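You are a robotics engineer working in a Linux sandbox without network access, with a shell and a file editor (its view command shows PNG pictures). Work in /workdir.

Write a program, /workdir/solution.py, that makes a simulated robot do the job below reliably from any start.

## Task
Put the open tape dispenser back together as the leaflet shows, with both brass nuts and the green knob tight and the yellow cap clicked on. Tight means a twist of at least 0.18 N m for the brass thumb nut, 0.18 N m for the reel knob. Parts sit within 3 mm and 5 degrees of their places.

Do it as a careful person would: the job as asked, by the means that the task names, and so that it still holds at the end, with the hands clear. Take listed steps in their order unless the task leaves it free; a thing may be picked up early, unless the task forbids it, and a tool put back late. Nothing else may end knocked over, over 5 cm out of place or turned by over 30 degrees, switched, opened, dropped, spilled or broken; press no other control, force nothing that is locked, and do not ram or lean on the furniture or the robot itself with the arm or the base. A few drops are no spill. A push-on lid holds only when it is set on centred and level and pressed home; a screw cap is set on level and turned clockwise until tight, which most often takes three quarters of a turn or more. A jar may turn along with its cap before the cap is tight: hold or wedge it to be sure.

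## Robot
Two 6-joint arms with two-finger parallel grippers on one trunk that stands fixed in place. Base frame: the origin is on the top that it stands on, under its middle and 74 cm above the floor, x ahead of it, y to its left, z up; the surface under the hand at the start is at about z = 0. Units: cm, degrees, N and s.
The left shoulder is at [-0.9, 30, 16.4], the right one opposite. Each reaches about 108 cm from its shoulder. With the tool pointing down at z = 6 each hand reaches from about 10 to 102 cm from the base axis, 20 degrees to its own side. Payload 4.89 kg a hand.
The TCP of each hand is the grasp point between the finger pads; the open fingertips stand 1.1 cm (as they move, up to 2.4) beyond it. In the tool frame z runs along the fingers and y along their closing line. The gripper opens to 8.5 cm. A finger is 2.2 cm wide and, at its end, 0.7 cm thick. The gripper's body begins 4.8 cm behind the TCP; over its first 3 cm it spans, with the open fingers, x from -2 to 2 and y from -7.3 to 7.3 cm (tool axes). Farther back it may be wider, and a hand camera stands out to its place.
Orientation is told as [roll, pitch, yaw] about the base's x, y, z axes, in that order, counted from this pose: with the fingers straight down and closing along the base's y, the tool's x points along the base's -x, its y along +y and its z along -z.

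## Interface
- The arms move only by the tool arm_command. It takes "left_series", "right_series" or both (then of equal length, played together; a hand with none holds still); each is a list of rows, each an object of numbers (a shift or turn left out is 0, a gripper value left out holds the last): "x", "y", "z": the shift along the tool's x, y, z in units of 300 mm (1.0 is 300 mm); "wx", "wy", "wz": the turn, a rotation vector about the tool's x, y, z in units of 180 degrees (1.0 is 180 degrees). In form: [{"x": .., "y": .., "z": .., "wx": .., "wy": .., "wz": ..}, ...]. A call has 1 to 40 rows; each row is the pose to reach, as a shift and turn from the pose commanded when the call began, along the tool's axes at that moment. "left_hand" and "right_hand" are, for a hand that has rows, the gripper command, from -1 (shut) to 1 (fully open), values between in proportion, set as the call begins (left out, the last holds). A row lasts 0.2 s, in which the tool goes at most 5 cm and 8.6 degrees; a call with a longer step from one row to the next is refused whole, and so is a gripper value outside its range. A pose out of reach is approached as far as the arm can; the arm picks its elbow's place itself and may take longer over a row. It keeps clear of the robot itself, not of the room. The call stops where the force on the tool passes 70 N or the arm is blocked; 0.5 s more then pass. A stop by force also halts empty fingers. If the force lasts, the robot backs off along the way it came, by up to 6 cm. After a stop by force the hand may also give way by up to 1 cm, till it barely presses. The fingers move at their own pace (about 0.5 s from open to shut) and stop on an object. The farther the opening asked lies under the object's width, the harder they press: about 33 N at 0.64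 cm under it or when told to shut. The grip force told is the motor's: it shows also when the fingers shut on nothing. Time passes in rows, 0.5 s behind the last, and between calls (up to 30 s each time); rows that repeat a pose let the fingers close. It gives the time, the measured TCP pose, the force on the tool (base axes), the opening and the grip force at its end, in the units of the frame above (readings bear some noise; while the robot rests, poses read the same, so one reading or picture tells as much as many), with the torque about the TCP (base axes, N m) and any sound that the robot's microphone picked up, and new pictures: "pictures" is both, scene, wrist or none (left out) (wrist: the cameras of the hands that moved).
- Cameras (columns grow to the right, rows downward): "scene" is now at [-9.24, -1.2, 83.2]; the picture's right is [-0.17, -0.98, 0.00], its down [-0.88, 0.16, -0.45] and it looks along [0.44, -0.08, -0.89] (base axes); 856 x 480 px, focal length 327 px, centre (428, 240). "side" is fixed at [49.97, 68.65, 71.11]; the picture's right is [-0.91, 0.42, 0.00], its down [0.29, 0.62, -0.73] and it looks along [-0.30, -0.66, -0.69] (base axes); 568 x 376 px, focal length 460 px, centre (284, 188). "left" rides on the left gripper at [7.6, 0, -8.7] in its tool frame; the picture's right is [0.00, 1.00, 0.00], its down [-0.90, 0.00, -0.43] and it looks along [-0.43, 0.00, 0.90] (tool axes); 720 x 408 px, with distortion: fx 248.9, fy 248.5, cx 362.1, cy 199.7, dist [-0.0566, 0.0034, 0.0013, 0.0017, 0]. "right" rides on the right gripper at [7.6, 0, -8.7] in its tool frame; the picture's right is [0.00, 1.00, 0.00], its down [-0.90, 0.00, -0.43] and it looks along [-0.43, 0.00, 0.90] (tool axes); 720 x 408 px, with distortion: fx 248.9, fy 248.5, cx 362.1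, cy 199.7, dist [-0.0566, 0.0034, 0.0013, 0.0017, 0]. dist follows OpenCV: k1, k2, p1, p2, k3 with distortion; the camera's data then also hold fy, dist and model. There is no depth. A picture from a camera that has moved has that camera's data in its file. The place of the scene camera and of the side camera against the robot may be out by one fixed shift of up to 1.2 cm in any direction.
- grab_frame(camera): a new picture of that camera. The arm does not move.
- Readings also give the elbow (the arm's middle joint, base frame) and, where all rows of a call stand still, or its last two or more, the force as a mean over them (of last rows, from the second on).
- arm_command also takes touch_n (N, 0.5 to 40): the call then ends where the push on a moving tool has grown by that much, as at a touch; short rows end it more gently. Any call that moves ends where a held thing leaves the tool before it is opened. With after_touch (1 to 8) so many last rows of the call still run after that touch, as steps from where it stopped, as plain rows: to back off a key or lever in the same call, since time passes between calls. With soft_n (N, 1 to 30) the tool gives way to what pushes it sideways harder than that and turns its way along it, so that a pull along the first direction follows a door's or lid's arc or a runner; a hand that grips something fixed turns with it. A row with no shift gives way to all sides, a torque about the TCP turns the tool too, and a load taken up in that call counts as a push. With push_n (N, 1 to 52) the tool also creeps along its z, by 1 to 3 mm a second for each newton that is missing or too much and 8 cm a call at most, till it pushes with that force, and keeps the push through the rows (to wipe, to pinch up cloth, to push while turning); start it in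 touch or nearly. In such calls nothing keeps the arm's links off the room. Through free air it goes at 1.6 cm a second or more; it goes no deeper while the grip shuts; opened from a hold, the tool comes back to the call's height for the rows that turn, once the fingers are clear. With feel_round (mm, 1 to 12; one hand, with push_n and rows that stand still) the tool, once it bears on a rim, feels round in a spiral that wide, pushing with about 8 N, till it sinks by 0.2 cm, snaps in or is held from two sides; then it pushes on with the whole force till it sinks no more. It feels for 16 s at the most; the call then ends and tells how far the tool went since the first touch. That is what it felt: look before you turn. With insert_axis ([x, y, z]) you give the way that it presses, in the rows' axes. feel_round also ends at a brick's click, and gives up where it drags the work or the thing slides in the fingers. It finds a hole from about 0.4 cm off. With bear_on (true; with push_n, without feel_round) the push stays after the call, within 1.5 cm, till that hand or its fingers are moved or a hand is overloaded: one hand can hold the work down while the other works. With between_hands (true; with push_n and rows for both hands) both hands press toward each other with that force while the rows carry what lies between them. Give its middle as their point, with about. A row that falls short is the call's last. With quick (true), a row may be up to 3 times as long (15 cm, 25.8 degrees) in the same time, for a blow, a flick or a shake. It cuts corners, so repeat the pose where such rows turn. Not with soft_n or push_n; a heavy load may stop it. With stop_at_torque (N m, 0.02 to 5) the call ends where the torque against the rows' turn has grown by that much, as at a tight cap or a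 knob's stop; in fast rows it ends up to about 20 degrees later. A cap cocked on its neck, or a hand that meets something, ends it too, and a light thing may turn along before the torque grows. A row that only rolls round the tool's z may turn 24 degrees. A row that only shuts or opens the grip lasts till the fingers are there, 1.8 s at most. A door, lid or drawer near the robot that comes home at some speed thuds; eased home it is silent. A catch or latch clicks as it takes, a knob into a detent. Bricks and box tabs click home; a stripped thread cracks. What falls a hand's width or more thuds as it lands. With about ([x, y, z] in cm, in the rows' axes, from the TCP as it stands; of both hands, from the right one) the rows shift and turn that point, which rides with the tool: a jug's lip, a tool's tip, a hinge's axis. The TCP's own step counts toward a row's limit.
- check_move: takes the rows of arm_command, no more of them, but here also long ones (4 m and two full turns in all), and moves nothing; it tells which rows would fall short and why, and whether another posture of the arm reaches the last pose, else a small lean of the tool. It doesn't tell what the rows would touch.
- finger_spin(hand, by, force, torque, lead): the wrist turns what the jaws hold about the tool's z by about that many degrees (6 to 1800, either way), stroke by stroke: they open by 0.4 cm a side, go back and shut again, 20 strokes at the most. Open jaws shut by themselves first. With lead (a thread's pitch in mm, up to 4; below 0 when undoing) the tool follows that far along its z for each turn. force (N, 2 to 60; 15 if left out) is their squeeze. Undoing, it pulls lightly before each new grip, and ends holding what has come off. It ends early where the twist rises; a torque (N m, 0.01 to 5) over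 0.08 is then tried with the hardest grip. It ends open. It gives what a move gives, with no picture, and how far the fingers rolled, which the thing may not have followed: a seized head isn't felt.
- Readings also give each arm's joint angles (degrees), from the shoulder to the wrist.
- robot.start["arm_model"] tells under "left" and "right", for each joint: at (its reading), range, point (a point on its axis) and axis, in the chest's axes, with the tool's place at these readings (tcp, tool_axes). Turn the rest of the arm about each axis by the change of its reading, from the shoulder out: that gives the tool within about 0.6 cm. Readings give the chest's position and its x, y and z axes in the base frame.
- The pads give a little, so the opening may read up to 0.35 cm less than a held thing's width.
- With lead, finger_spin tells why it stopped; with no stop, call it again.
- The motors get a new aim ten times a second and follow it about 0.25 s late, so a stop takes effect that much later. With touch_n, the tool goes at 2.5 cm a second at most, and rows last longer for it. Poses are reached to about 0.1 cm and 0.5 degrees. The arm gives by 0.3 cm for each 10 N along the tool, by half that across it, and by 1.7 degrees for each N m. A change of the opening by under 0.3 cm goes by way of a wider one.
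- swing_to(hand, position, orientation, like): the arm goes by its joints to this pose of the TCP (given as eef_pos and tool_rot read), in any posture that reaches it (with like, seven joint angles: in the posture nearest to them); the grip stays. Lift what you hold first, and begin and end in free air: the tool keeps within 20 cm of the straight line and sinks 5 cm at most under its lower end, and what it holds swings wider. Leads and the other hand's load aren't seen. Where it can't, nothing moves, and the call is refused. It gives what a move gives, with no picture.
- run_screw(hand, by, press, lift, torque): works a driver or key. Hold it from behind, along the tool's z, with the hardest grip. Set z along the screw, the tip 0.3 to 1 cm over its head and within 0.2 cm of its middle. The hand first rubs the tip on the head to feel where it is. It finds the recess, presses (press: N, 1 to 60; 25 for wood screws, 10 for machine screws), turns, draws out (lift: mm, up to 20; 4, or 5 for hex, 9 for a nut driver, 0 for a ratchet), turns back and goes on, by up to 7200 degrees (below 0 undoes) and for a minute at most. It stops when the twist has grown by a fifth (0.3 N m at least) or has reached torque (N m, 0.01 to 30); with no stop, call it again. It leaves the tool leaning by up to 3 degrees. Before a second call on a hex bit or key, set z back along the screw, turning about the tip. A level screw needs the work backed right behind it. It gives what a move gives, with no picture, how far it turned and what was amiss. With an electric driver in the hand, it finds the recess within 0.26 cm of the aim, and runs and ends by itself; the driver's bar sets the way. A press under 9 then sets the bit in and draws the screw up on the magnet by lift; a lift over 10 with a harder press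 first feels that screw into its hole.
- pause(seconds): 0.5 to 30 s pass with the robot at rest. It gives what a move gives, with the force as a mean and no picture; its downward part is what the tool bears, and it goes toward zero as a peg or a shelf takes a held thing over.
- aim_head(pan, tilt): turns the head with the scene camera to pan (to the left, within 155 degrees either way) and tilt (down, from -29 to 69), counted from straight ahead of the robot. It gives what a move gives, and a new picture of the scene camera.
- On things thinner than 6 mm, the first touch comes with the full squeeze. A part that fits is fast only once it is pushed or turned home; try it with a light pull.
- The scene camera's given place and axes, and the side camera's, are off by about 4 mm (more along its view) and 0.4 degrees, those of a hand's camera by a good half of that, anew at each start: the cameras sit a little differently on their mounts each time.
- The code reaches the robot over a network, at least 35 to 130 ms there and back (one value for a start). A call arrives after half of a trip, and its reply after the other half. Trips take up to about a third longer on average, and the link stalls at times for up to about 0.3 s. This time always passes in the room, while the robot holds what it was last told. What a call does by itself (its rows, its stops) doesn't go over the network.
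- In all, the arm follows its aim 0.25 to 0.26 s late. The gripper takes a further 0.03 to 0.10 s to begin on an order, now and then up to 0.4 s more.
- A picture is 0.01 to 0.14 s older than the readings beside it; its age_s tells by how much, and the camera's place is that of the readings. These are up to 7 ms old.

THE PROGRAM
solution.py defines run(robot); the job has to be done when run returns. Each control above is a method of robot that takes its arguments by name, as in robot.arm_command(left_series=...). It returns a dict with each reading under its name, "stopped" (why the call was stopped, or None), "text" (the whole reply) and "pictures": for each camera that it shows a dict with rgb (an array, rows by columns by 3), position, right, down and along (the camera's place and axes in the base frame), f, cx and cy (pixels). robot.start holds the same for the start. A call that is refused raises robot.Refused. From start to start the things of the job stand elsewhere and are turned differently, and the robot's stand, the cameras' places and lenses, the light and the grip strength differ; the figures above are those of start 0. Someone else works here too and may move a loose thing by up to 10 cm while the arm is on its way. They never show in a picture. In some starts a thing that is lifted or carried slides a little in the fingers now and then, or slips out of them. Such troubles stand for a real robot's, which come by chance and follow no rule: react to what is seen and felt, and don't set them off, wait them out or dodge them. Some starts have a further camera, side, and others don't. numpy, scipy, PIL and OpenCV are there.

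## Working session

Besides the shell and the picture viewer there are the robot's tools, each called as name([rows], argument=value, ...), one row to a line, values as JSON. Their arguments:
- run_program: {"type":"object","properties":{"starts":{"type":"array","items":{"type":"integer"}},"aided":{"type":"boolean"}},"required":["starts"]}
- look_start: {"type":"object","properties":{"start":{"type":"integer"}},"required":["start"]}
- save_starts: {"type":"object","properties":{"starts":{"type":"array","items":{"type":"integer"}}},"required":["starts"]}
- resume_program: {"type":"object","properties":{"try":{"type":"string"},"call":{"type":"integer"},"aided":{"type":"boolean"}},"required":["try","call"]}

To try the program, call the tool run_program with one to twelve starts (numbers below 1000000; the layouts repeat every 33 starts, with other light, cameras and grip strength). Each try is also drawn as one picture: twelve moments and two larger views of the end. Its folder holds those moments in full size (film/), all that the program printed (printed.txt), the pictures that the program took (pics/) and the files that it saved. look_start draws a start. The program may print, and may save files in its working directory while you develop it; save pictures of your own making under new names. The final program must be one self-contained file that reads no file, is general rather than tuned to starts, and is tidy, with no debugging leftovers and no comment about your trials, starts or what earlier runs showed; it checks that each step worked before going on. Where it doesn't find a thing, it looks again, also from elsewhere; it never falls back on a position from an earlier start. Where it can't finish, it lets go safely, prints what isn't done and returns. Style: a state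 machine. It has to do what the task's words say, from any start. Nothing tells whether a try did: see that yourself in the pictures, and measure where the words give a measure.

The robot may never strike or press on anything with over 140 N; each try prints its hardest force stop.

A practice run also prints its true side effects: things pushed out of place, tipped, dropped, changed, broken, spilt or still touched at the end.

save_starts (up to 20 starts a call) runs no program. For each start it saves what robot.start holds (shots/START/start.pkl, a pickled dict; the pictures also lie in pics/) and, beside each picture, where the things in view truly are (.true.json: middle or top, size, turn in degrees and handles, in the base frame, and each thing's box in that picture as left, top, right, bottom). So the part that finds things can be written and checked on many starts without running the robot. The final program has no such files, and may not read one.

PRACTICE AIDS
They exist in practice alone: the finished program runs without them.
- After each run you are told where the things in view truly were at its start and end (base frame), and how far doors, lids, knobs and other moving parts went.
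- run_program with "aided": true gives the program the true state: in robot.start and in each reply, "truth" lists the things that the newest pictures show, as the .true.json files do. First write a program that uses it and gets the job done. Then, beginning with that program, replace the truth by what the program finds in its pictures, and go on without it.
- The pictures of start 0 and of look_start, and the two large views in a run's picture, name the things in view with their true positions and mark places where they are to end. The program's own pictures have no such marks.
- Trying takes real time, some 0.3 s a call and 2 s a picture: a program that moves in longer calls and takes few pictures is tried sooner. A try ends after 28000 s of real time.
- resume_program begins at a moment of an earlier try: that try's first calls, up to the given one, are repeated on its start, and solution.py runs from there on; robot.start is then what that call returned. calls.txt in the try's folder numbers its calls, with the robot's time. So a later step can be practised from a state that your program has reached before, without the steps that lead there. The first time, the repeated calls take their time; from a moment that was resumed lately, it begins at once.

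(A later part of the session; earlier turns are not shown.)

View /workdir/runs/030_start39/film.png

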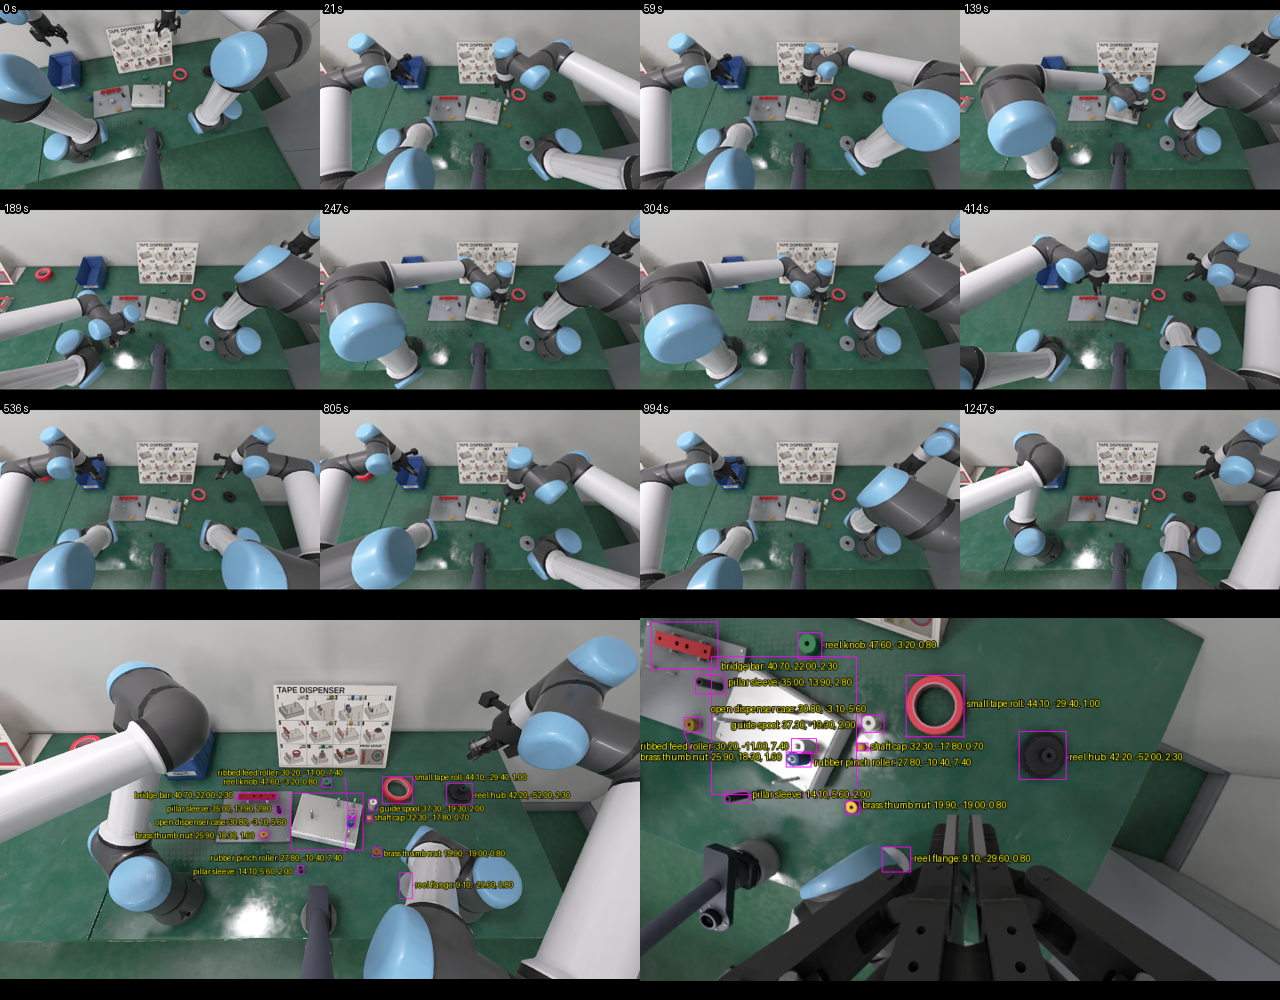

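```bash
cd /workdir && ls runs/030_start39 | head -5; ls runs/030_start39 | wc -l; cat dev/rec.py; grep -v "^call\|^ *$" runs/030_start39/log.txt | cut -c1-200 | head -90
```

```text
calls.txt
film
film.png
log.txt
pics
239
# ---- development recorder
import pickle, time, json
np.set_printoptions(suppress=True,precision=2,linewidth=200)
_log=open('log.txt','w',buffering=1); _print=print
def print(*a,**k):
    _print(*a,**k,file=_log)
    if not str(a[0]).startswith((' ','view','#')): _print(*a,**k)
_look=Rig.look; _n=[0]; T0=time.time(); _J=[None]
def _note(self,*a):
    _J[0]=self
    a=[round(float(x),2) if isinstance(x,(float,np.floating)) else x for x in a]
    if isinstance(a[0],State):
        print('##',_c[0],round(getattr(self.rig,'t',0)),a[0].name,self.steps and self.step)
        try:
            sc=self.scene; K=lambda p:p and ([s.kind for s in STEPS].index(p.kind),p.centre,p.axes,p.score)
            pickle.dump(dict(state=a[0].name,left=len(self.steps),mounts={h:x.mount for h,x in self.rig.arms.items()},case=sc.case and (sc.case.origin,sc.case.axes),fx=sc and [(b.origin,b.axes,b.shape.blocks) for b in sc.fixtures],parts=sc and [K(p) for p in sc.parts],part=K(self.part),grip=self.grip and (self.grip.hand,self.grip.tcp,self.grip.axes,self.grip.opening),holding=self.holding,straight=self.straight,yaw=self.yaw,view=_n[0]),open('s%04d.pkl'%_c[0],'wb'))
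        except Exception as e: print('# nostate',e)
    else: print('#',*a)
Job.note=_note
def look(self,hand):
    box={}
    g=self.robot.grab_frame
    class P:
        def grab_frame(s,camera):
            box['r']=g(camera=camera); return box['r']
    rob=self.robot; self.robot=P()
    try: v=_look(self,hand)
    finally: self.robot=rob
    _c[0]+=1
    r=box['r']; p=dict(r['pictures'][hand]); p['rgb']=cv2.imencode('.png',p['rgb'])[1]
    pickle.dump(dict(hand=hand,pic=p,truth=r.get('truth'),mount=self.arms[hand].mount.copy(),arms={h:(a.tcp,a.axes,a.opening,a.aim) for h,a in self.arms.items()},t=getattr(self,'t',0)),open('v%03d.pkl'%_n[0],'wb'))
    J=_J[0]; tr=''
    if J and J.part is not None and J.steps and r.get('truth'):
        c=J.held().centre if J.holding else J.part.centre; w=J.part.kind.name.split()[-1 if J.part.kind not in (PINCH,FEED) else 0]
        T=sorted([t for t in r['truth'] if w in t['name'].split()],key=lambda t:np.linalg.norm(t['centre']-c))
        if T: tr='true %s tilt %s off(tool) %s'%(T[0]['centre'],T[0]['tilt'],(T[0]['centre']-c)@self.arms[hand].axes)
    print('view',_n[0],hand,tr); v.n=_n[0]; _n[0]+=1
    return v
Rig.look=look
_call=Rig.call; _c=[0]
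def call(self,control,**a):
    rob=self.robot; box={}
    class P:
        def __getattr__(s,n):
            def f(**k):
                box['r']=getattr(rob,n)(**k); return box['r']
            return f
    self.robot=P()
    try: return _call(self,control,**a)
    finally:
        self.robot=rob; _c[0]+=1
        if 'r' in box:
            r=box['r']; self.t=r['time']
            hs=[h for h in HANDS if h+'_series' in a] or [a.get('hand','left')]
            opt={k:(round(v,2) if isinstance(v,float) else v) for k,v in a.items() if not k.endswith('_series')}
            extra=[l for l in r['text'].split('\n') if not l.startswith(('time','left_','right_','chest','head','truth')) and 'allow a turn' not in l]
            for h in hs:
                A=self.arms[h]
                print('  %.1f %s%s n%d %s -> %s %s F%s T%s w%.2f g%.0f %s'%(r["time"],"" if control=="arm_command" else control+" ",h[0],len(a.get(h+'_series',[])),opt,A.tcp,r[h+'_tool_rot'],A.force,A.torque,A.opening,A.grip_force,extra or ''))
Rig.call=call
## 0 0 SURVEY bush on the pinch shaft
  1.3 aim_head l n0 {'pan': 0, 'tilt': 60} -> [59.76 40.22 30.45] [0.0, 0.0, 0.0] F[-0.4 -0.3  0. ] T[-0.02  0.03 -0.03] w8.51 g0 
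  2.5 l n3 {} -> [51.68 38.4  34.3 ] [0.0, -0.1, 0.0] F[-0.6 -0.5  0.6] T[ 0.01 -0.02  0.01] w8.51 g0 
  2.5 r n3 {} -> [ 47.37 -22.19  34.11] [0.0, -0.2, 0.0] F[ 0.4 -0.3  0. ] T[0.02 0.01 0.04] w8.52 g0 
  6.0 l n14 {'left_hand': -0.86} -> [27.95 14.   27.86] [0.1, 10.9, -92.9] F[ 1.7  0.3 -0.2] T[-0.01  0.    0.02] w0.67 g0 
view 0 left 
  8.7 l n9 {'left_hand': -0.86} -> [34.02 17.   31.98] [0.0, 22.0, -42.2] F[ 0.2 -0.4  0.5] T[0.   0.03 0.  ] w0.67 g0 
view 1 left 
  11.6 l n10 {'left_hand': -0.86} -> [46.95 25.05 32.96] [0.1, 12.1, 14.9] F[ 0.3 -0.2  0.6] T[ 0.04 -0.02 -0.06] w0.67 g0 
view 2 left 
  14.7 l n11 {'left_hand': -0.86} -> [37.82 57.91 26.92] [0.1, 16.1, 88.1] F[-0.3 -0.2  0.8] T[ 0.   -0.03  0.03] w0.67 g0 
view 3 left 
  17.6 l n10 {'left_hand': -0.86} -> [38.01 37.92 26.87] [0.1, 13.9, 150.0] F[ 0.1 -0.5  0. ] T[-0.01  0.   -0.01] w0.67 g0 
view 4 left 
  21.3 r n14 {'right_hand': -0.86} -> [ 27.92 -14.05  27.98] [0.1, 11.0, 93.1] F[-0.6  0.2 -0.2] T[0.02 0.01 0.  ] w0.62 g0 
view 5 right 
  24.0 r n9 {'right_hand': -0.86} -> [ 33.99 -17.04  31.95] [0.2, 22.1, 42.1] F[-0.9  0.7  0.4] T[-0.02  0.02 -0.01] w0.62 g0 
view 6 right 
  26.9 r n10 {'right_hand': -0.86} -> [ 46.88 -25.    32.97] [-0.1, 12.1, -14.9] F[-0.2  0.3 -0.1] T[-0.01  0.    0.05] w0.62 g0 
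view 7 right 
  30.1 r n11 {'right_hand': -0.86} -> [ 38.04 -57.92  27.04] [0.2, 16.1, -87.8] F[-0.4 -0.4 -0.6] T[-0.02  0.   -0.01] w0.62 g0 
view 8 right 
  32.9 r n10 {'right_hand': -0.86} -> [ 38.2  -37.95  26.95] [0.0, 13.9, -150.0] F[ 0.1 -0.1 -0.5] T[-0.01 -0.03 -0.02] w0.62 g0 
view 9 right 
  50.6 r n40 {'right_hand': -0.86} -> [25.32 -1.67 15.66] [-0.2, 15.2, 164.9] F[-0.3  0.2 -0.1] T[ 0.03 -0.04  0.  ] w0.62 g0 
  51.4 r n1 {'right_hand': -0.86} -> [25.33 -1.68 15.67] [-0.3, 15.2, 164.8] F[ 0.  -0.4  0.6] T[0.01 0.05 0.01] w0.62 g0 
view 10 right 
  55.1 r n14 {'right_hand': -0.86} -> [30.66 -3.57 17.32] [0.2, -20.0, 75.0] F[0.8 0.  0.2] T[0.01 0.03 0.04] w0.62 g0 
view 11 right 
  58.9 r n14 {'right_hand': -0.86} -> [36.2  -4.59 15.58] [0.0, 14.9, -15.0] F[-0.5 -0.9 -0.4] T[ 0.   -0.01 -0.01] w0.62 g0 
view 12 right 
  62.4 r n13 {'right_hand': -0.86} -> [30.57 -4.54 17.11] [0.1, -9.7, -94.8] F[ 0.2  1.1 -0.1] T[ 0.01  0.01 -0.03] w0.62 g0 
view 13 right 
  67.2 r n16 {} -> [ 44.46 -67.01  34.11] [0.2, 0.1, -50.0] F[ 0.4  1.1 -1.1] T[ 0.01 -0.04  0.  ] w0.62 g0 
  75.8 l n40 {'left_hand': -0.86} -> [25.35 -4.63 15.57] [-0.1, 15.1, -165.1] F[-0.2 -0.5 -0.7] T[-0.02 -0.04  0.  ] w0.67 g0 
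  76.6 l n1 {'left_hand': -0.86} -> [25.36 -4.62 15.58] [-0.1, 15.1, -165.0] F[ 0.  -0.6  0. ] T[0.02 0.   0.  ] w0.67 g0 
view 14 left 
  80.2 l n14 {'left_hand': -0.86} -> [30.75 -2.89 17.23] [0.2, -20.0, -75.1] F[0.1 0.1 0.4] T[ 0.02 -0.01  0.01] w0.67 g0 
view 15 left 
  83.9 l n14 {'left_hand': -0.86} -> [36.16 -1.82 15.55] [0.2, 15.1, 14.8] F[-0.1 -0.1  0.8] T[0.01 0.   0.02] w0.67 g0 
view 16 left 
  87.4 l n13 {'left_hand': -0.86} -> [30.69 -1.81 17.24] [0.0, -10.1, 94.9] F[-0.3 -0.1  1. ] T[ 0.02  0.01 -0.03] w0.67 g0 
view 17 left 
# survey case [30.81 -3.08  0.  ] 0.61
## 41 87 CHOOSE bush on the pinch shaft
## 41 87 APPROACH bush on the pinch shaft
  121.2 l n16 {'left_hand': 0.08} -> [32.6  29.89  7.83] [0.1, 0.0, 1.4] F[0.1 0.6 0.1] T[0.02 0.01 0.03] w4.65 g0 
view 18 left true [32.6, 29.9, 1.3] tilt 0 off(tool) [ 0.04 -0.03 -0.05]
# approach True [32.59 29.92  1.25] [-0.05 -0.01  0.  ] 0.67
## 43 121 GRASP bush on the pinch shaft
  122.5 l n2 {'left_hand': -0.29} -> [32.65 29.99  4.64] [0.1, 0.0, 1.4] F[ 0.3  0.  -0.2] T[-0.04  0.02  0.  ] w3.04 g0 
  123.8 l n2 {'touch_n': 5} -> [32.54 29.97  3.58] [0.1, 0.0, 1.5] F[ 0.2 -0.3  0. ] T[ 0.    0.   -0.03] w3.04 g0 
  124.8 l n2 {'touch_n': 5} -> [32.67 29.89  3.46] [0.1, 0.0, 1.5] F[ 0.2 -0.5 -0.1] T[ 0.02 -0.01  0.04] w3.04 g0 
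  125.8 l n2 {'touch_n': 5} -> [32.55 29.88  3.46] [0.1, 0.0, 1.5] F[ 1.1  1.1 -0.2] T[0.   0.04 0.  ] w3.04 g0 
  127.4 l n4 {'left_hand': -1.0} -> [32.55 29.88  3.47] [0.1, 0.0, 1.5] F[-0.4 -0.6  1. ] T[ 0.02 -0.02  0.  ] w1.59 g32 
view 19 left true [32.6, 29.9, 1.3] tilt 0 off(tool) [-0.01 -0.02 -0.05]
# grip [0.02 0.   0.  ] 0.1 0.61
## 49 127 ALIGN bush on the pinch shaft
  131.7 l n16 {} -> [ 27.66 -10.39  15.27] [0.0, -0.1, -13.7] F[ 0.4 -0.1  0.1] T[-0.02  0.01  0.  ] w1.59 g32 
view 20 left true [27.7, -10.4, 13.1] tilt 0 off(tool) [-0.02  0.   -0.05]
# grip [-0.   -0.    0.09] 0.1 0.46
# case [-0.02 -0.05  0.  ] 0.13 0.64
## 51 132 INSERT bush on the pinch shaft
  133.9 l n2 {'touch_n': 5} -> [ 27.8  -10.39  12.63] [0.0, -0.1, -13.7] F[ 0.3  0.2 -0.8] T[0.03 0.02 0.02] w1.59 g32 
  134.9 l n2 {'touch_n': 5} -> [ 27.8  -10.39  12.65] [0.0, -0.1, -13.7] F[-0.1 -0.6 -0.8] T[ 0.02 -0.03 -0.04] w1.59 g32 
  135.9 l n2 {'touch_n': 5} -> [ 27.7  -10.39  12.66] [0.0, -0.1, -13.7] F[-0.5  0.4 -0.7] T[ 0.02  0.04 -0.03] w1.59 g32 
# engage [ 0.01  0.02 10.35]
  138.9 l n3 {'touch_n': 6} -> [ 27.78 -10.39   7.66] [0.0, -0.1, -13.7] F[-1.   0.5 -0.3] T[ 0.01  0.04 -0.03] w1.59 g32 ["stopped in row 3 (left hand): the force on the tool changed by as much as wa
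# inserted 4.9 5.0
  140.5 l n4 {'left_hand': -0.29} -> [ 27.78 -10.39   7.65] [0.0, -0.1, -13.7] F[0.3 1.3 0.1] T[-0.02  0.03 -0.01] w2.95 g0 
  141.9 l n4 {} -> [ 27.93 -10.35  15.83] [0.0, -0.1, -13.7] F[-0.3  0.2 -0.3] T[ 0.01  0.   -0.03] w2.95 g0 
## 57 142 CHECK bush on the pinch shaft
view 21 left true [27.8, -10.4, 5.5] tilt 0 off(tool) [ -4.9  -40.31  -4.24]
# case [0.02 0.01 0.  ] 0.0 0.65
# check 1 5.0 5.0 0.51
## 58 142 CHOOSE bush on the feed shaft
## 58 142 APPROACH bush on the feed shaft
  151.2 l n28 {} -> [19.59 85.81 34.31] [0.2, 0.1, 89.8] F[-0.3 -1.4 -0.3] T[ 0.   -0.03 -0.02] w2.95 g0 
  158.2 r n32 {'right_hand': 0.08} -> [ 7.45 28.71  8.01] [0.0, -24.2, 76.3] F[-0.2  0.3 -0.3] T[-0.02 -0.03 -0.01] w4.64 g0 
view 22 right true [7.4, 29.0, 0.5] tilt 0 off(tool) [ 0.07  0.08 -0.09]
# approach False [ 7.46 28.8   0.45] [-0.04 -0.29  0.  ] 0.28
## 61 158 INSPECT bush on the feed shaft
  166.1 r n30 {} -> [ 44.54 -66.93  34.09] [0.3, 0.1, -49.9] F[0.6 0.3 0.5] T[ 0.03  0.   -0.03] w4.64 g0 
  173.2 l n29 {'left_hand': -0.86} -> [ 3.35 21.96 15.55] [0.0, 25.2, -120.0] F[ 0.1  0.1 -0.3] T[ 0.04 -0.02  0.01] w0.55 g0 
view 23 left true [7.4, 29.0, 0.5] tilt 0 off(tool) [-0.09 -0.04 -0.1 ]
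  179.4 l n25 {'left_hand': -0.86} -> [ 5.21 27.13 10.99] [0.3, -35.0, 39.8] F[-0.2 -0.9 -1. ] T[0.05 0.02 0.02] w0.55 g0 
view 24 left true [7.4, 29.0, 0.5] tilt 0 off(tool) [ 0.08  0.   -0.11]
  183.8 l n16 {'left_hand': -0.86} -> [15.71 27.5  15.22] [0.0, 25.1, -10.1] F[ 0.   0.8 -0.6] T[-0.01  0.    0.  ] w0.55 g0 
view 25 left true [7.4, 29.0, 0.5] tilt 0 off(tool) [ 0.1  -0.1  -0.01]
  189.4 l n22 {'left_hand': -0.86} -> [ 8.67 26.28 10.83] [0.2, -35.2, 110.0] F[0.8 0.3 0.8] T[ 0.    0.02 -0.03] w0.55 g0 
```

```bash
cd /workdir && cat src/g_find.py src/d_fit.py
```

```text
# ---------------------------------------------------------------- finding things

FLAT_SLACK = (1, 1, 0, 0, 0, 0.1)
RING = heading(np.arange(12) * 30 * DEG)
NUT_ON_ITS_EDGE = 46 * DEG


def find_flat(shape, level, plan, views, yaws, count, flips=(0.0,), others=()):
    """The best place for a shape that stands on the bench and has straight edges at a known height."""
    score, yaw = plan.match(shape, level, yaws)
    bodies = [Body(shape, [*GRID[cell], 0], turn((yaw[cell] + flip) * UP), FLAT_SLACK)
              for cell in peaks(score, 1.5, count) for flip in flips]
    for body in bodies:
        adjust([body], views, (6, 4, 2.5, 1.5), others)
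    return max(bodies, key=lambda body: likeness(body, views, others))


def find_case(shape, views):
    return find_flat(shape, CASE_RIM, Plan(views, CASE_RIM), views, np.arange(0, 180, 3) * DEG, 4, (0.0, np.pi))


def find_fixtures(views, case):
    """The tray, the leaflet with the wall behind it, and the blue bin if there is one."""
    plan, yaws = Plan(views, TRAY_TOP / 2), np.arange(-21, 22, 1.5) * DEG
    fixtures = [find_flat(TRAY, TRAY_TOP, plan, views, yaws, 3, others=[case]),
                find_flat(LEAFLET, 0, plan, views, yaws, 10, others=[case])]
    red, green, blue = np.moveaxis(plan.colour, -1, 0)
    bulk = ndimage.binary_opening((blue > 1.5 * red) & (blue > 1.15 * green), np.ones((17, 17)))
    if bulk.any():
        low, high = GRID[bulk].min(0) - 1.5, GRID[bulk].max(0) + 1.5
        fixtures.append(Body(Shape(blocks=[([*low, 0], [*np.where(high > GRID[-1, -1], high + 15, high), BIN_TOP])]), np.zeros(3)))
    return fixtures


def tone(colour):
    """Brightness, red against green and blue against green, as logarithms."""
    red, green, blue = np.moveaxis(np.log(colour + 12), -1, 0)
    return np.stack([(red + green + blue) / 3, red - green, blue - green], -1)


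def colour_fit(kind, colour, leeway=1.0):
    """From 1 for the colour of this kind of part down to 0."""
    return 1 / (1 + (((tone(colour) - kind.tone) / kind.spread) ** 2).sum(-1) ** 2 / (5 * leeway ** 4))


class Part(Body):
    """A part at a place."""

    def __init__(self, kind, centre, axes=np.eye(3)):
        super().__init__(kind.shape, centre - axes @ kind.middle, axes, (1, 1, 0, 0, 0, 0.1 * (kind is BAR)))
        self.kind, self.score = kind, 0.0
        if self.tipped:
            lying = abs(self.tilt - np.pi / 2) < DEG
            self.slack = np.array([0, 1, 1, 0.2, 0, 0] if lying else [0.15, 0.15, 0.15, 0.03, 0.05, 0.1 * (kind is BAR)])

    @classmethod
    def resting(cls, kind, place, floor, yaw=0.0, tilt=0.0):
        return cls(kind, np.array([*place[:2], floor + kind.rise(tilt)]), turn(yaw * UP) @ turn([0, tilt, 0]))

    def reversed(self):
        part = Part(self.kind, self.centre, self.axes * [-1, 1, -1])
        part.score = self.score
        return part

    @property
    def centre(self):
        return self.world(self.kind.middle)

    @property
    def yaw(self):
        return np.arctan2(-self.axes[0, 1], self.axes[1, 1])

    @property
    def tilt(self):
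        return np.arccos(np.clip(self.axes[2, 2], -1, 1))

    @property
    def upright(self):
        return self.tilt < 8 * DEG

    @property
    def tipped(self):
        return 8 * DEG < self.tilt < 172 * DEG

    @property
    def lengthwise(self):
        return self.axes[:, 1 if self.kind is BAR else 2]

    def rate(self, views, others):
        """Notes and returns how much the pictures look like this part, by its edges and its colour."""
        radius, height = self.kind.face
        ring = self.world(radius * RING + height * UP)
        if self.tilt > 120 * DEG:
            ring = self.world(0.7 * self.kind.radius * RING)
        elif self.tilt > 60 * DEG and self.kind.rolls:
            ring = self.centre + 0.4 * RING + 0.7 * self.kind.radius * UP
        colours = [np.zeros((0, 3))]
        for view in views:
            pixels = view.project(ring)
            hidden = np.any([body.hides(ring, view.place) for body in others], axis=0)
            colours.append(view.sample(pixels)[view.sees(pixels) & ~hidden])
        colours = np.vstack(colours)
        fit = colour_fit(self.kind, np.median(colours, axis=0), 1.3 if self.tipped else 1.0) if len(colours) else 0.0
        self.score = likeness(self, views, others) - 0.4 * (1 - fit)
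        return self.score


class Scene:
    """Where the case, the fixtures and the loose parts are."""

    def __init__(self):
        self.case, self.fixtures, self.parts = None, [], []

    def replace(self, old, *new):
        self.parts = [part for part in self.parts if part is not old] + list(new)

    def bodies(self, near, reach, without=None):
        """The case, the fixtures, and the loose parts near a place."""
        return [self.case, *self.fixtures] + [part for part in self.parts if part is not without
                                              and np.linalg.norm((part.centre - near)[:2]) < reach + part.kind.radius]

    def seated(self, step, yaw=0.0, foot=None):
        """The part of a step on its shaft, with its foot at its seat or at another height."""
        place = [step.shaft.x, step.shaft.y, step.seat if foot is None else foot]
        return Part(step.kind, self.case.world(place + step.kind.middle), self.case.axes @ turn(yaw * UP))

    def on_shaft(self, step, views):
        """The part of a step at that height on its shaft at which the views show it best."""
        parts = [self.seated(step, 0, foot) for foot in np.arange(step.seat - 0.1, step.shaft.tip + 0.2, 0.1)]
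        part = max(parts, key=lambda part: likeness(part, views, [self.case]) - 0.08 * (part.origin[2] > step.seat + 0.25))
        part.rate(views, [self.case])
        return part

    def add_to_case(self, step):
        self.case.shape = self.case.shape.joined(step.kind.shape, np.array([step.shaft.x, step.shaft.y, step.seat]))

    def floor(self, places):
        """The height of the bench, the tray or the case's plate at these places."""
        points = np.concatenate([places[..., :2], np.zeros_like(places[..., :1])], -1)
        on_tray, on_case = ((np.abs(body.local(points)[..., :2]) < body.shape.blocks[0, 1, :2]).all(-1)
                            for body in (self.fixtures[0], self.case))
        return np.where(on_case, PLATE, np.where(on_tray, TRAY_TOP, 0.0))

    def stances(self, kind, place, yaw):
        """The ways in which a part could rest at a place, the likelier ones first."""
        floor, yaws = float(self.floor(place)), np.arange(12) * 30 * DEG
        if kind is BAR:
            yield [Part.resting(kind, place, foot, yaw) for foot in {floor, BAR_REST if floor == TRAY_TOP else floor}]
            return
        yield [Part.resting(kind, place, foot, 0, tilt) for foot in set(self.floor(place + 0.8 * RING[:, :2]))
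               for tilt in (0, np.pi)[:1 + (kind in (NUT, CAP))]]
        if kind.rolls:
            tray = self.fixtures[0]
            local = tray.local(np.array([*place, 0]))[:2]
            beyond = np.abs(local) - tray.shape.blocks[0, 1, :2]
            if -0.3 < beyond.max() < max(kind.radius, kind.height / 2) + 0.5:
                outward = tray.axes[:, beyond.argmax()] * np.sign(local[beyond.argmax()])
                away = np.arctan2(outward[1], outward[0])
                if kind.height < 2:
                    leans = [(away, tilt * DEG) for tilt in (22, 32, 42, 52) if 2 * kind.radius * np.sin(tilt * DEG) > TRAY_TOP]
                else:
                    leans = [(away + change * DEG, 76 * DEG) for change in range(120, 241, 20)]
                yield [Part.resting(kind, place, 0, *lean) for lean in leans]
            yield [Part.resting(kind, place, floor, each, np.pi / 2) for each in (yaws if kind in (NUT, CAP) else yaws / 2)]
            if kind is NUT:
                yield [Part.resting(kind, place, floor, each, NUT_ON_ITS_EDGE) for each in yaws]

    def leanings(self, kind, place, yaw):
        """The ways in which a fallen part could lean on something."""
        floors = set(self.floor(place + kind.radius * RING[:, :2]))
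        if kind is not BAR:
            return [Part.resting(kind, place, floor, each * DEG, tilt * DEG)
                    for floor, each, tilt in itertools.product(floors, range(0, 360, 30), (14, 28, 42, 56))]
        leans = [(0, roll, 0) for roll in (22, 44, 66, 88)] + [(pitch, 0, 0) for pitch in (10, 20, 30, 40, 50)]
        turns = [turn(each * UP) @ turn(np.array(lean) * DEG) for each in (yaw, yaw + np.pi) for lean in leans]
        half = kind.shape.blocks[0, 1] - kind.middle
        return [Part(kind, np.array([*place, floor + np.abs(axes[2]) @ half]), axes) for floor in floors for axes in turns]

    def fitted(self, guesses, views, shifts, reaches):
        """The three best of these guesses, fitted to the views."""
        best = sorted(guesses, key=lambda guess: snap(guess, views, shifts, [self.case]))[-3:]
        for part in best:
            adjust([part], views, reaches, [self.case])
            part.rate(views, [self.case])
        return best

    def recognise(self, kind, place, yaw, views, thorough=False):
        """The part of this kind, in whatever stance, that the views show best near a place."""
        views, found = [view for view in views if np.linalg.norm(view.place[:2] - place) < 1.3 * view.place[2]], []
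        for guesses in self.stances(kind, place, yaw):
            found += self.fitted(guesses, views, level_shifts(2.1 if thorough else 0.6, 0.15), (2.5, 1.5, 1.5))
            if not thorough and max(part.score for part in found) > 0.62:
                break
        best = self.likeliest(found, views)
        if thorough and best.score < 0.6:
            leaning = self.likeliest(self.fitted(self.leanings(kind, place, yaw), views, level_shifts(2.4, 0.3), (5, 4, 2.5, 1.5, 1.5)), views)
            if leaning.score > max(best.score + 0.1, 0.4):
                return leaning
        return best

    def likeliest(self, parts, views):
        return max(parts, key=lambda part: exactness(part, views, [self.case]) + 0.3 * part.score)

    def measure(self, part, view):
        """The part, in the same stance, at the place nearby at which a close view shows it."""
        seen = Part(part.kind, part.centre, part.axes)
        seen.slack *= np.abs(np.r_[part.axes[2], 1 - np.abs(part.axes[2])]) < 0.5
        snap(seen, [view], level_shifts(0.6, 0.1), [self.case])
        adjust([seen], [view], (3, 2, 1.5, 1.5), [self.case])
        seen.rate([view], [self.case])
        return seen

    def find_parts(self, kinds, views):
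        """Finds one loose part for each entry of `kinds`, as far as the views show them."""
        floor = self.floor(GRID)
        above = np.dstack([GRID, floor + 0.3]).reshape(-1, 3)
        solid = [self.case, *self.fixtures[1:]]
        free = np.concatenate([room_distance(row, solid, 0.3) for row in np.split(above, len(GRID))]).reshape(floor.shape) > 0.25
        plan_at = functools.lru_cache(maxsize=None)(lambda level: Plan(views, floor + level))
        candidates, likely = [], {}
        for kind in dict.fromkeys(kinds):
            radius, height = kind.face
            outlines = [(kind.shape, height, height, radius, np.arange(0, 180, 5) * DEG if kind is BAR else (0.0,))]
            if kind.rolls:
                side = Shape(lines=rectangle(kind.height / 2, kind.radius, 0))
                outlines.append((side, 0, kind.radius, 0.4, np.arange(0, 180, 20) * DEG))
            places = likely[kind] = []
            for shape, level, lift, radius, yaws in outlines:
                plan = plan_at(min((0.8, 1.5, 2.0, 3.0, 4.0), key=lambda each: abs(each - lift)))
                score, yaw = plan.match(shape, level, yaws)
                score = (score + 0.05) * mean_over(colour_fit(kind, plan.colour, 1.2), radius * RING) * free
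                places += [(GRID[cell], yaw[cell]) for cell in peaks(score, 1.0, kinds.count(kind) + 2)
                           if all(np.linalg.norm(GRID[cell] - place) > 0.6 for place, _ in places)]
            candidates += [self.recognise(kind, place, yaw, views) for place, yaw in places]
        self.parts, wanted = [], list(kinds)
        self.adopt(candidates, wanted)
        if kinds[0] in wanted:
            self.adopt([self.recognise(kinds[0], place, yaw, views, thorough=True) for place, yaw in likely[kinds[0]]], wanted)

    def adopt(self, candidates, wanted):
        """Takes the best candidates for the kinds that are still wanted."""
        for part in sorted(candidates, key=lambda part: -part.score - 0.04 * min(part.kind.radius, 5)):
            if part.score > 0.25 and part.kind in wanted and not any(overlap(part, found) for found in self.parts):
                self.parts.append(part)
                wanted.remove(part.kind)


def overlap(a, b):
    return any(one.kind is not ROLL and one.distance(two.centre[None] + [0, 0, 1] * np.arange(-2, 3)[:, None]).min() < 0.3
               for one, two in ((a, b), (b, a)))


def room_distance(points, bodies, limit=10.0):
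    """The distance of each point from the nearest of these bodies."""
    return np.min([body.distance(points, limit) for body in bodies] + [np.full(len(points), 99.0)], axis=0)
# ---------------------------------------------------------------- fitting shapes to pictures

def outside(excess):
    """The distance from a solid, given by how far a point lies beyond it in each of its directions."""
    excess = np.asarray(excess)
    return np.sqrt((np.maximum(excess, 0) ** 2).sum(0)) + np.minimum(excess.max(0), 0)


class Shape:
    """A thing in its own frame.

    Its bulk is posts (x, y, radius, foot, top) and blocks (low corner, high corner);
    its edges are the posts' sides, level circles (x, y, z, radius) and lines (start, end).
    """

    def __init__(self, posts=(), circles=(), lines=(), blocks=(), spacing=0.3):
        self.posts, self.blocks = np.reshape(posts, (-1, 5)), np.reshape(blocks, (-1, 2, 3))
        self.spacing = spacing
        points, tangents = [np.zeros((0, 3))], [np.zeros((0, 3))]
        for x, y, z, radius in circles:
            angles = np.linspace(0, 2 * np.pi, int(np.clip(2 * np.pi * radius / spacing, 12, 48)), endpoint=False)
            points.append([x, y, z] + radius * heading(angles))
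            tangents.append(heading(angles + np.pi / 2))
        for start, end in np.reshape(lines, (-1, 2, 3)):
            points.append(self._spread(start, end))
            tangents.append(np.tile(unit(end - start), (len(points[-1]), 1)))
        self.points, self.tangents = np.vstack(points), np.vstack(tangents)

    def _spread(self, start, end):
        count = int(np.clip(np.linalg.norm(end - start) / self.spacing, 1, 20))
        return start + (end - start) * (np.arange(count)[:, None] + 0.5) / count

    def joined(self, part, offset):
        """This shape with another one added at an offset."""
        both = Shape(np.vstack([self.posts, part.posts + offset[[0, 1, 2, 2, 2]] * [1, 1, 0, 1, 1]]),
                     blocks=np.vstack([self.blocks, part.blocks + offset]))
        both.points, both.tangents = np.vstack([self.points, part.points + offset]), np.vstack([self.tangents, part.tangents])
        return both

    def distance(self, points, limit):
        """How far each point is from the bulk, below 0 inside it; beyond the limit, only a lower bound."""
        x, y, radius, foot, top = self.posts.T
        corners = np.vstack([*self.blocks, np.c_[x - radius, y - radius, foot], np.c_[x + radius, y + radius, top]])
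        distance = outside(np.maximum(corners.min(0) - points, points - corners.max(0)).T)
        close = distance < limit
        if close.any():
            near = points[close].T[:, :, None]
            round_ones = outside([np.hypot(near[0] - x, near[1] - y) - radius, np.maximum(near[2] - top, foot - near[2])])
            square_ones = outside(np.maximum(self.blocks[:, 0].T[:, None] - near, near - self.blocks[:, 1].T[:, None]))
            distance[close] = np.hstack([round_ones, square_ones]).min(1)
        return distance

    def hides(self, points, eye):
        """Which of these points the bulk covers from the eye."""
        ray = np.where(np.abs(eye - points) < 1e-6, 1e-6, eye - points)
        faces = np.sort([(self.blocks[:, :1] + 0.03 - points) / ray, (self.blocks[:, 1:] - 0.03 - points) / ray], axis=0)
        boxed = faces[0].max(2).clip(0) < faces[1].min(2).clip(None, 1)
        x, y, radius, foot, top = self.posts.T[:, :, None]
        ends = np.sort([(foot + 0.03 - points[:, 2]) / ray[:, 2], (top - 0.03 - points[:, 2]) / ray[:, 2]], axis=0).clip(0, 1)
        dx, dy = points[:, 0] - x, points[:, 1] - y
        nearest = np.clip(-(dx * ray[:, 0] + dy * ray[:, 1]) / np.maximum((ray[:, :2] ** 2).sum(1), 1e-9), *ends)
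        inside = np.hypot(dx + nearest * ray[:, 0], dy + nearest * ray[:, 1]) < radius - 0.03
        return (inside & (ends[1] > ends[0])).any(0) | boxed.any(0)

    def outline(self, eye):
        """Points on the edges that show from the eye, and the edges' directions there."""
        points, tangents = [self.points], [self.tangents]
        for x, y, radius, foot, top in self.posts:
            away = np.hypot(eye[0] - x, eye[1] - y)
            if away > 1.5 * radius and top - foot > 0.5:
                sides = heading(np.arctan2(eye[1] - y, eye[0] - x) + np.arccos(radius / away) * np.array([1, -1]))
                for side in radius * sides:
                    points.append(self._spread(side + [x, y, foot], side + [x, y, top]))
                    tangents.append(np.tile(UP, (len(points[-1]), 1)))
        points, tangents = np.vstack(points), np.vstack(tangents)
        seen = ~self.hides(points, eye)
        return points[seen], tangents[seen]


class Body:
    """A shape at a place. `slack` tells how far a fit may shift and turn it along its own axes."""

    def __init__(self, shape, origin, axes=np.eye(3), slack=(1, 1, 0, 0, 0, 0)):
        self.shape, self.origin, self.axes = shape, np.array(origin, float), np.array(axes, float)
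        self.slack = np.array(slack, float)

    def local(self, points):
        return (points - self.origin) @ self.axes

    def world(self, points):
        return self.origin + np.asarray(points) @ self.axes.T

    def distance(self, points, limit=10.0):
        return self.shape.distance(self.local(points), limit)

    def hides(self, points, eye):
        return self.shape.hides(self.local(points), self.local(eye))

    def edges(self, view, others=()):
        """The points of its outline that a view can see, with their pixels and the edges' normals there."""
        points, tangents = self.shape.outline(self.local(view.place))
        points, tangents = self.world(points), tangents @ self.axes.T
        pixels = view.project(points)
        along = view.project(points + 0.05 * tangents) - pixels
        seen = view.sees(pixels) & (np.linalg.norm(along, axis=1) > 0.06)
        for other in others:
            if other is not self:
                seen &= ~other.hides(points, view.place)
        return points[seen], pixels[seen], unit(along[seen, ::-1] * [1, -1])


def nearest_edges(view, pixels, normals, reach):
    """How far along each normal the picture has an edge, and how distinct that is (0 to 1)."""
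    steps = np.arange(-reach - 1, reach + 1.1, 0.5)
    line = pixels[:, None] + steps[:, None] * normals[:, None]
    aside = 0.5 * normals[:, None, ::-1] * [1, -1]
    profile = (view.sample(line + aside) + view.sample(line - aside)) / 2
    slope, steps = np.linalg.norm(profile[:, 2:] - profile[:, :-2], axis=2), steps[1:-1]
    inner = slope[:, 1:-1]
    peaks = (inner >= slope[:, 2:]) * (inner > slope[:, :-2]) * inner * np.exp(-1.4 * (steps[1:-1] / reach) ** 2)
    best, each = peaks.argmax(1) + 1, np.arange(len(pixels))
    before, peak, after = slope[each, best - 1], slope[each, best], slope[each, best + 1]
    offset = steps[best] + np.clip(0.25 * (before - after) / np.minimum(before - 2 * peak + after, -1e-6), -0.5, 0.5)
    return offset, (peaks.max(1) > 0) * peak ** 2 / (peak ** 2 + 10.0 ** 2)


MOUNT_SLACK = np.array([0.3, 0.3, 0.5, 0.3 * DEG, 0.3 * DEG, 0.3 * DEG])


def adjust(bodies, views, reaches=(4, 3, 2, 1.5, 1.5), others=(), calibrate=()):
    """Moves the bodies, and the camera mounts of the hands in `calibrate`, till the outlines lie on edges."""
    slack = np.concatenate([body.slack for body in bodies] + [MOUNT_SLACK] * len(calibrate))
    mounts = [next(view.mount for view in views if view.hand == hand) for hand in calibrate]
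    moved = np.concatenate([np.zeros(6 * len(bodies)), *mounts]) / np.maximum(slack, 1e-9)
    for reach in reaches:
        blocks, misses, weights = [], [], []
        for (index, body), view in itertools.product(enumerate(bodies), views):
            points, pixels, normals = body.edges(view, others)
            if len(points) < 6:
                continue
            miss, weight = nearest_edges(view, pixels, normals, reach)
            shift = ((view.project(points[:, None] + 0.01 * np.eye(3)) - pixels[:, None]) * normals[:, None]).sum(2) / 0.01
            block = np.zeros((len(points), len(slack)))
            block[:, 6 * index:6 * index + 6] = np.hstack([shift @ body.axes,
                                                           np.cross(points - body.origin, shift) @ body.axes])
            if view.hand in calibrate:
                first = 6 * (len(bodies) + calibrate.index(view.hand))
                block[:, first:first + 6] = -np.hstack([shift @ view.given_axes,
                                                        np.cross(points - view.place, shift) @ view.given_axes])
            blocks.append(block * slack), misses.append(miss), weights.append(weight)
        if not blocks:
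            return
        block, miss, weight = np.vstack(blocks), np.concatenate(misses), np.concatenate(weights)
        step = np.zeros(len(slack))
        for scale in np.geomspace(reach, max(reach / 5, 0.35), 4):
            robust = weight / (1 + ((miss - block @ step) / scale) ** 2)
            step = np.linalg.solve(block.T @ (block * robust[:, None]) + np.eye(len(slack)),
                                   block.T @ (robust * miss) - moved)
        moved += step
        changes = (step * slack).reshape(-1, 6)
        for body, change in zip(bodies, changes):
            body.origin, body.axes = body.world(change[:3]), body.axes @ turn(change[3:])
        for mount, change in zip(mounts, changes[len(bodies):]):
            mount += change


def likeness(body, views, others=(), shifts=None):
    """How well edges run along a body's visible outline (up to 1); with shifts of the body, for each of them."""
    tried = np.zeros((1, 3)) if shifts is None else shifts
    total, count = np.zeros(len(tried)), 5
    for view in views:
        points, pixels, normals = body.edges(view, others)
        if len(points):
            gradient = (view.project(points[:, None] + 0.1 * np.eye(3)) - pixels[:, None]) / 0.1
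            shifted = pixels + np.tensordot(tried, gradient, (1, 1))
            total += (view.sample(shifted, view.grain) * doubled_angle(normals)).sum((1, 2))
            count += len(points)
    return total[0] / count if shifts is None else total / count


def exactness(body, views, others=()):
    """The share of a body's visible outline that has an edge within less than a pixel."""
    total, count = 0.0, 5
    for view in views:
        points, pixels, normals = body.edges(view, others)
        if len(points):
            miss, weight = nearest_edges(view, pixels, normals, 2)
            total, count = total + weight @ np.exp(-1.4 * miss ** 2), count + len(points)
    return total / count


def snap(body, views, shifts, others=()):
    """Moves a body by the best of these shifts and returns its likeness there."""
    scores = likeness(body, views, others, shifts)
    body.origin = body.origin + shifts[scores.argmax()]
    return scores.max()


def level_shifts(reach, step):
    steps = np.arange(-reach, reach + step / 2, step)
    return np.array([(x, y, 0) for x in steps for y in steps if np.hypot(x, y) < 1.1 * reach])
```

```bash
cd /workdir && grep -n "feed roller" runs/030_start39/log.txt | head -12; n=$(grep -n "ALIGN feed roller" runs/030_start39/log.txt | head -1 | cut -d: -f1); sed -n "$((n-14)),$((n+45))p" runs/030_start39/log.txt | cut -c1-200; cat dev/r8.py | head -50; cat dev/v.py
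```

```text
167:## 112 279 CHOOSE feed roller on the feed shaft
168:## 112 279 APPROACH feed roller on the feed shaft
172:## 114 283 GRASP feed roller on the feed shaft
180:## 120 290 ALIGN feed roller on the feed shaft
185:## 122 294 INSERT feed roller on the feed shaft
194:## 128 304 CHECK feed roller on the feed shaft
208:## 137 320 SURVEY feed roller on the feed shaft
230:## 157 355 CHOOSE feed roller on the feed shaft
231:## 157 355 INSPECT feed roller on the feed shaft
241:## 165 406 SURVEY feed roller on the feed shaft
263:## 185 444 CHOOSE feed roller on the feed shaft
264:## 185 444 INSPECT feed roller on the feed shaft
# check 1 5.8 5.9 0.6
## 112 279 CHOOSE feed roller on the feed shaft
## 112 279 APPROACH feed roller on the feed shaft
  283.2 l n12 {'left_hand': 0.26} -> [32.19 21.34  8.25] [0.0, -0.2, -13.8] F[0.4 0.  0.6] T[0.03 0.02 0.  ] w5.33 g0 
view 37 left true [32.3, 21.4, 2.3] tilt 0 off(tool) [-0.05 -0.05  0.  ]
# approach True [32.24 21.41  2.3 ] [-0.02 -0.04  0.  ] 0.59
## 114 283 GRASP feed roller on the feed shaft
  284.5 l n2 {'left_hand': -0.12} -> [32.22 21.46  6.85] [0.0, -0.2, -13.8] F[ 0.4 -0.6 -0.3] T[-0.02  0.03 -0.01] w3.72 g0 
  286.4 l n2 {'touch_n': 5} -> [32.12 21.41  4.3 ] [0.0, -0.2, -13.8] F[-1.3  0.5  0.3] T[-0.03  0.    0.  ] w3.72 g0 
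  287.4 l n2 {'touch_n': 5} -> [32.32 21.43  4.19] [0.0, -0.2, -13.8] F[-0.7  0.8  0.5] T[-0.02 -0.04 -0.02] w3.72 g0 
  288.4 l n2 {'touch_n': 5} -> [32.31 21.43  4.3 ] [0.0, -0.2, -13.8] F[-0.5  0.1 -0.3] T[0.02 0.01 0.  ] w3.72 g0 
  290.0 l n4 {'left_hand': -1.0} -> [32.31 21.43  4.3 ] [0.0, -0.2, -13.8] F[ 0.  -0.3 -0.5] T[ 0.05 -0.01  0.02] w2.32 g32 
view 38 left true [32.3, 21.4, 2.3] tilt 0 off(tool) [-0.06  0.    0.  ]
# grip [ 0.02  0.01 -0.  ] 0.0 0.59
## 120 290 ALIGN feed roller on the feed shaft
  294.0 l n14 {} -> [ 30.14 -11.05  16.32] [0.0, -0.2, -13.8] F[ 0.4 -0.8 -1. ] T[ 0.04 -0.02 -0.04] w2.32 g32 
view 39 left true [30.1, -11.0, 14.3] tilt 0 off(tool) [-0.03  0.03  0.02]
# grip [-0.01  0.    0.04] 0.0 0.55
# case [-0.03  0.04  0.  ] 0.11 0.68
## 122 294 INSERT feed roller on the feed shaft
  296.3 l n2 {'touch_n': 5} -> [ 30.17 -10.85  13.44] [0.0, -0.2, -13.8] F[-0.2  0.4 -0.8] T[0.   0.01 0.  ] w2.32 g32 
  297.3 l n2 {'touch_n': 5} -> [ 30.27 -10.98  13.34] [0.0, -0.2, -13.8] F[ 0.9  0.3 -1. ] T[ 0.01 -0.01  0.04] w2.32 g31 
  298.3 l n2 {'touch_n': 5} -> [ 30.25 -10.99  13.42] [0.0, -0.2, -13.8] F[ 0.6 -0.4 -0.8] T[ 0.01  0.01 -0.01] w2.32 g32 
# engage [-0.01 -0.05 11.38]
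  300.9 l n2 {'touch_n': 6} -> [ 30.21 -11.     9.39] [0.0, -0.3, -13.8] F[ 0.6 -0.3  0.2] T[-0.03 -0.03  0.03] w2.32 g32 ["stopped in row 2 (left hand): the force on the tool changed by as much as wa
# inserted 5.85 5.9
  302.5 l n4 {'left_hand': -0.12} -> [ 30.21 -11.     9.38] [0.0, -0.3, -13.8] F[ 0.3 -0.7  0. ] T[-0.03 -0.02  0.03] w3.77 g0 
  303.9 l n4 {} -> [ 30.16 -10.9   16.07] [0.0, -0.3, -13.8] F[-0.3  0.7  0. ] T[-0.05  0.   -0.01] w3.77 g0 
## 128 304 CHECK feed roller on the feed shaft
view 40 left true [30.2, -11.0, 7.4] tilt 0 off(tool) [ -5.77 -31.96  -5.07]
# case [ 0.01 -0.02  0.  ] 0.0 0.72
# check 1 5.8 5.9 0.21
  309.3 l n21 {'left_hand': -0.86} -> [ 24.7  -12.46  15.95] [0.4, 15.2, -164.8] F[0.4 0.2 0.4] T[ 0.01  0.01 -0.01] w0.52 g0 
view 41 left true [30.2, -11.0, 7.4] tilt 0 off(tool) [-8.77 30.8  -7.45]
  313.1 l n14 {'left_hand': -0.86} -> [ 30.01 -10.6   17.73] [0.1, -19.9, -75.1] F[ 0.   0.  -0.2] T[-0.04  0.03 -0.01] w0.52 g0 
view 42 left true [30.2, -11.0, 7.4] tilt 0 off(tool) [-30.69 -10.32   5.67]
  316.8 l n14 {'left_hand': -0.86} -> [35.58 -9.5  16.05] [0.0, 14.9, 14.9] F[ 1.  -0.6  0.4] T[ 0.03  0.03 -0.03] w0.52 g0 
view 43 left true [30.2, -11.0, 7.4] tilt 0 off(tool) [ 11.27 -30.8   -2.28]
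  320.3 l n13 {'left_hand': -0.86} -> [29.99 -9.48 17.7 ] [0.0, -9.9, 95.0] F[-0.2  0.4 -0.2] T[0.   0.01 0.02] w0.52 g0 
view 44 left true [30.2, -11.0, 7.4] tilt 0 off(tool) [ 30.76   4.86 -10.54]
# case [0.03 0.   0.  ] 0.18 0.72
# check 5 5.8 5.9 0.33
## 137 320 SURVEY feed roller on the feed shaft
  326.8 l n25 {'left_hand': -0.86} -> [27.83 14.14 27.99] [0.0, 10.8, -92.9] F[-0.8  0.1 -0.4] T[0. 0. 0.] w0.52 g0 
view 45 left true [30.2, -11.0, 7.4] tilt 0 off(tool) [-30.94  -0.4  -11.09]
  329.5 l n9 {'left_hand': -0.86} -> [33.99 16.96 31.88] [-0.1, 21.8, -41.9] F[0.3 1.4 0.6] T[0.01 0.03 0.  ] w0.52 g0 
view 46 left true [30.2, -11.0, 7.4] tilt 0 off(tool) [-16.79 -25.51 -12.16]
  332.4 l n10 {'left_hand': -0.86} -> [46.94 25.1  32.99] [-0.2, 11.8, 15.1] F[-0.7  0.7 -0.2] T[ 0.01 -0.02  0.01] w0.52 g0 
view 47 left true [30.2, -11.0, 7.4] tilt 0 off(tool) [ 11.24 -30.77  -2.75]
  335.6 l n11 {'left_hand': -0.86} -> [37.8  58.   27.01] [-0.1, 16.1, 88.0] F[ 0.4  0.2 -0.3] T[0.02 0.01 0.01] w0.52 g0 
view 48 left true [30.2, -11.0, 7.4] tilt 0 off(tool) [32.6   0.92  4.1 ]
  338.5 l n10 {'left_hand': -0.86} -> [37.83 38.03 27.1 ] [0.2, 14.1, 150.3] F[-0.8  0.6  0.1] T[ 0.04  0.02 -0.02] w0.52 g0 
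view 49 left true [30.2, -11.0, 7.4] tilt 0 off(tool) [15.1  29.17 -1.36]
  343.5 r n20 {'right_hand': -0.86} -> [ 27.59 -14.1   27.97] [0.2, 11.0, 93.3] F[-0.2 -0.3 -0.6] T[ 0.01  0.01 -0.01] w0.54 g0 
view 50 right true [30.2, -11.0, 7.4] tilt 0 off(tool) [32.62  3.9   1.16]
  346.2 r n9 {'right_hand': -0.86} -> [ 33.66 -17.17  32.16] [0.3, 22.3, 42.2] F[-0.1 -0.5  0. ] T[-0.02  0.03 -0.01] w0.54 g0 
view 51 right true [30.2, -11.0, 7.4] tilt 0 off(tool) [ 23.48 -22.66   4.  ]
  349.1 r n10 {'right_hand': -0.86} -> [ 46.74 -25.06  33.13] [0.2, 12.2, -14.8] F[ 0.  -0.3  0.4] T[-0.01 -0.01 -0.04] w0.54 g0 
view 52 right true [30.2, -11.0, 7.4] tilt 0 off(tool) [ -5.08 -31.84  -6.43]
  352.2 r n11 {'right_hand': -0.86} -> [ 37.56 -58.16  27.07] [-0.2, 16.0, -88.0] F[0.1 0.4 0. ] T[ 0.01 -0.02  0.01] w0.54 g0 
import sys,time; sys.path.insert(0,'/workdir/dev')
from r3 import *
def scene_at(run,s):
    d=pickle.load(open('/workdir/runs/%s/s%04d.pkl'%(run,s),'rb')); S=Scene(); S.case=Body(CASE,*d['case'],FLAT_SLACK)
    S.fixtures=[Body(sh or Shape(blocks=b),o,a) for sh,(o,a,b) in zip((TRAY,LEAFLET,None),d['fx'])]
    for st in STEPS[:len(STEPS)-d['left']]: S.add_to_case(st)
    S.parts=[Part(STEPS[k].kind,c,a) for k,c,a,sc in d['parts']]
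    return S,d
def views(run,idx): return [getview(globals(),'/workdir/runs/%s/v%03d.pkl'%(run,i)) for i in idx]
def tell(p): return '%s %s tilt %.0f yaw %.0f score %.2f'%(p.kind.name,p.centre.round(1),p.tilt/DEG,p.yaw/DEG,p.score)
if __name__=='__main__':
    run='029_start18'
    for s,idx in ((247,range(80,84)),(262,range(85,89))):
        S,d=scene_at(run,s); p=Part(BAR,*d['part'][1:3]); t=time.time(); q=S.recognise(BAR,p.centre[:2],p.yaw,views(run,idx),True); print(tell(q),round(time.time()-t))
        S.parts=[x for x in S.parts if x.kind is not BAR]; g=Planner(S).any_grip(q); print(g and (g.hand,g.pose(q)[0],g.pose(q)[1][:,2],g.opening))
    for sv in surveys(run)[2:5]:
        S,d=scene_at(run,int(sv[-1][1:])); t=time.time(); S.find_parts([s.kind for s in STEPS[-d['left']:]],views(run,sv[:-1])); print([tell(p) for p in S.parts if p.kind is BAR],len(S.parts),d['left'],round(time.time()-t))
import sys; sys.path[:0]=['/workdir/dev']
import lib,pickle,cv2,numpy as np
# v.py run zoom x0 y0 w h cols idx...
run=sys.argv[1]; z=float(sys.argv[2]); x0,y0,w,h,cols=map(int,sys.argv[3:8]); ims=[]
for i in sys.argv[8:]:
    r=run
    if ':' in i: r,i=i.split(':')
    im=cv2.imdecode(pickle.load(open('/workdir/runs/%s/v%03d.pkl'%(r,int(i)),'rb'))['pic']['rgb'],1)
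    im=cv2.resize(im[y0:y0+h,x0:x0+w],None,fx=z,fy=z,interpolation=cv2.INTER_CUBIC if z>1 else cv2.INTER_AREA); cv2.putText(im,i,(3,18),0,.6,(255,0,255),2); ims.append(im)
lib.sheet(ims,cols,'a.png')
```

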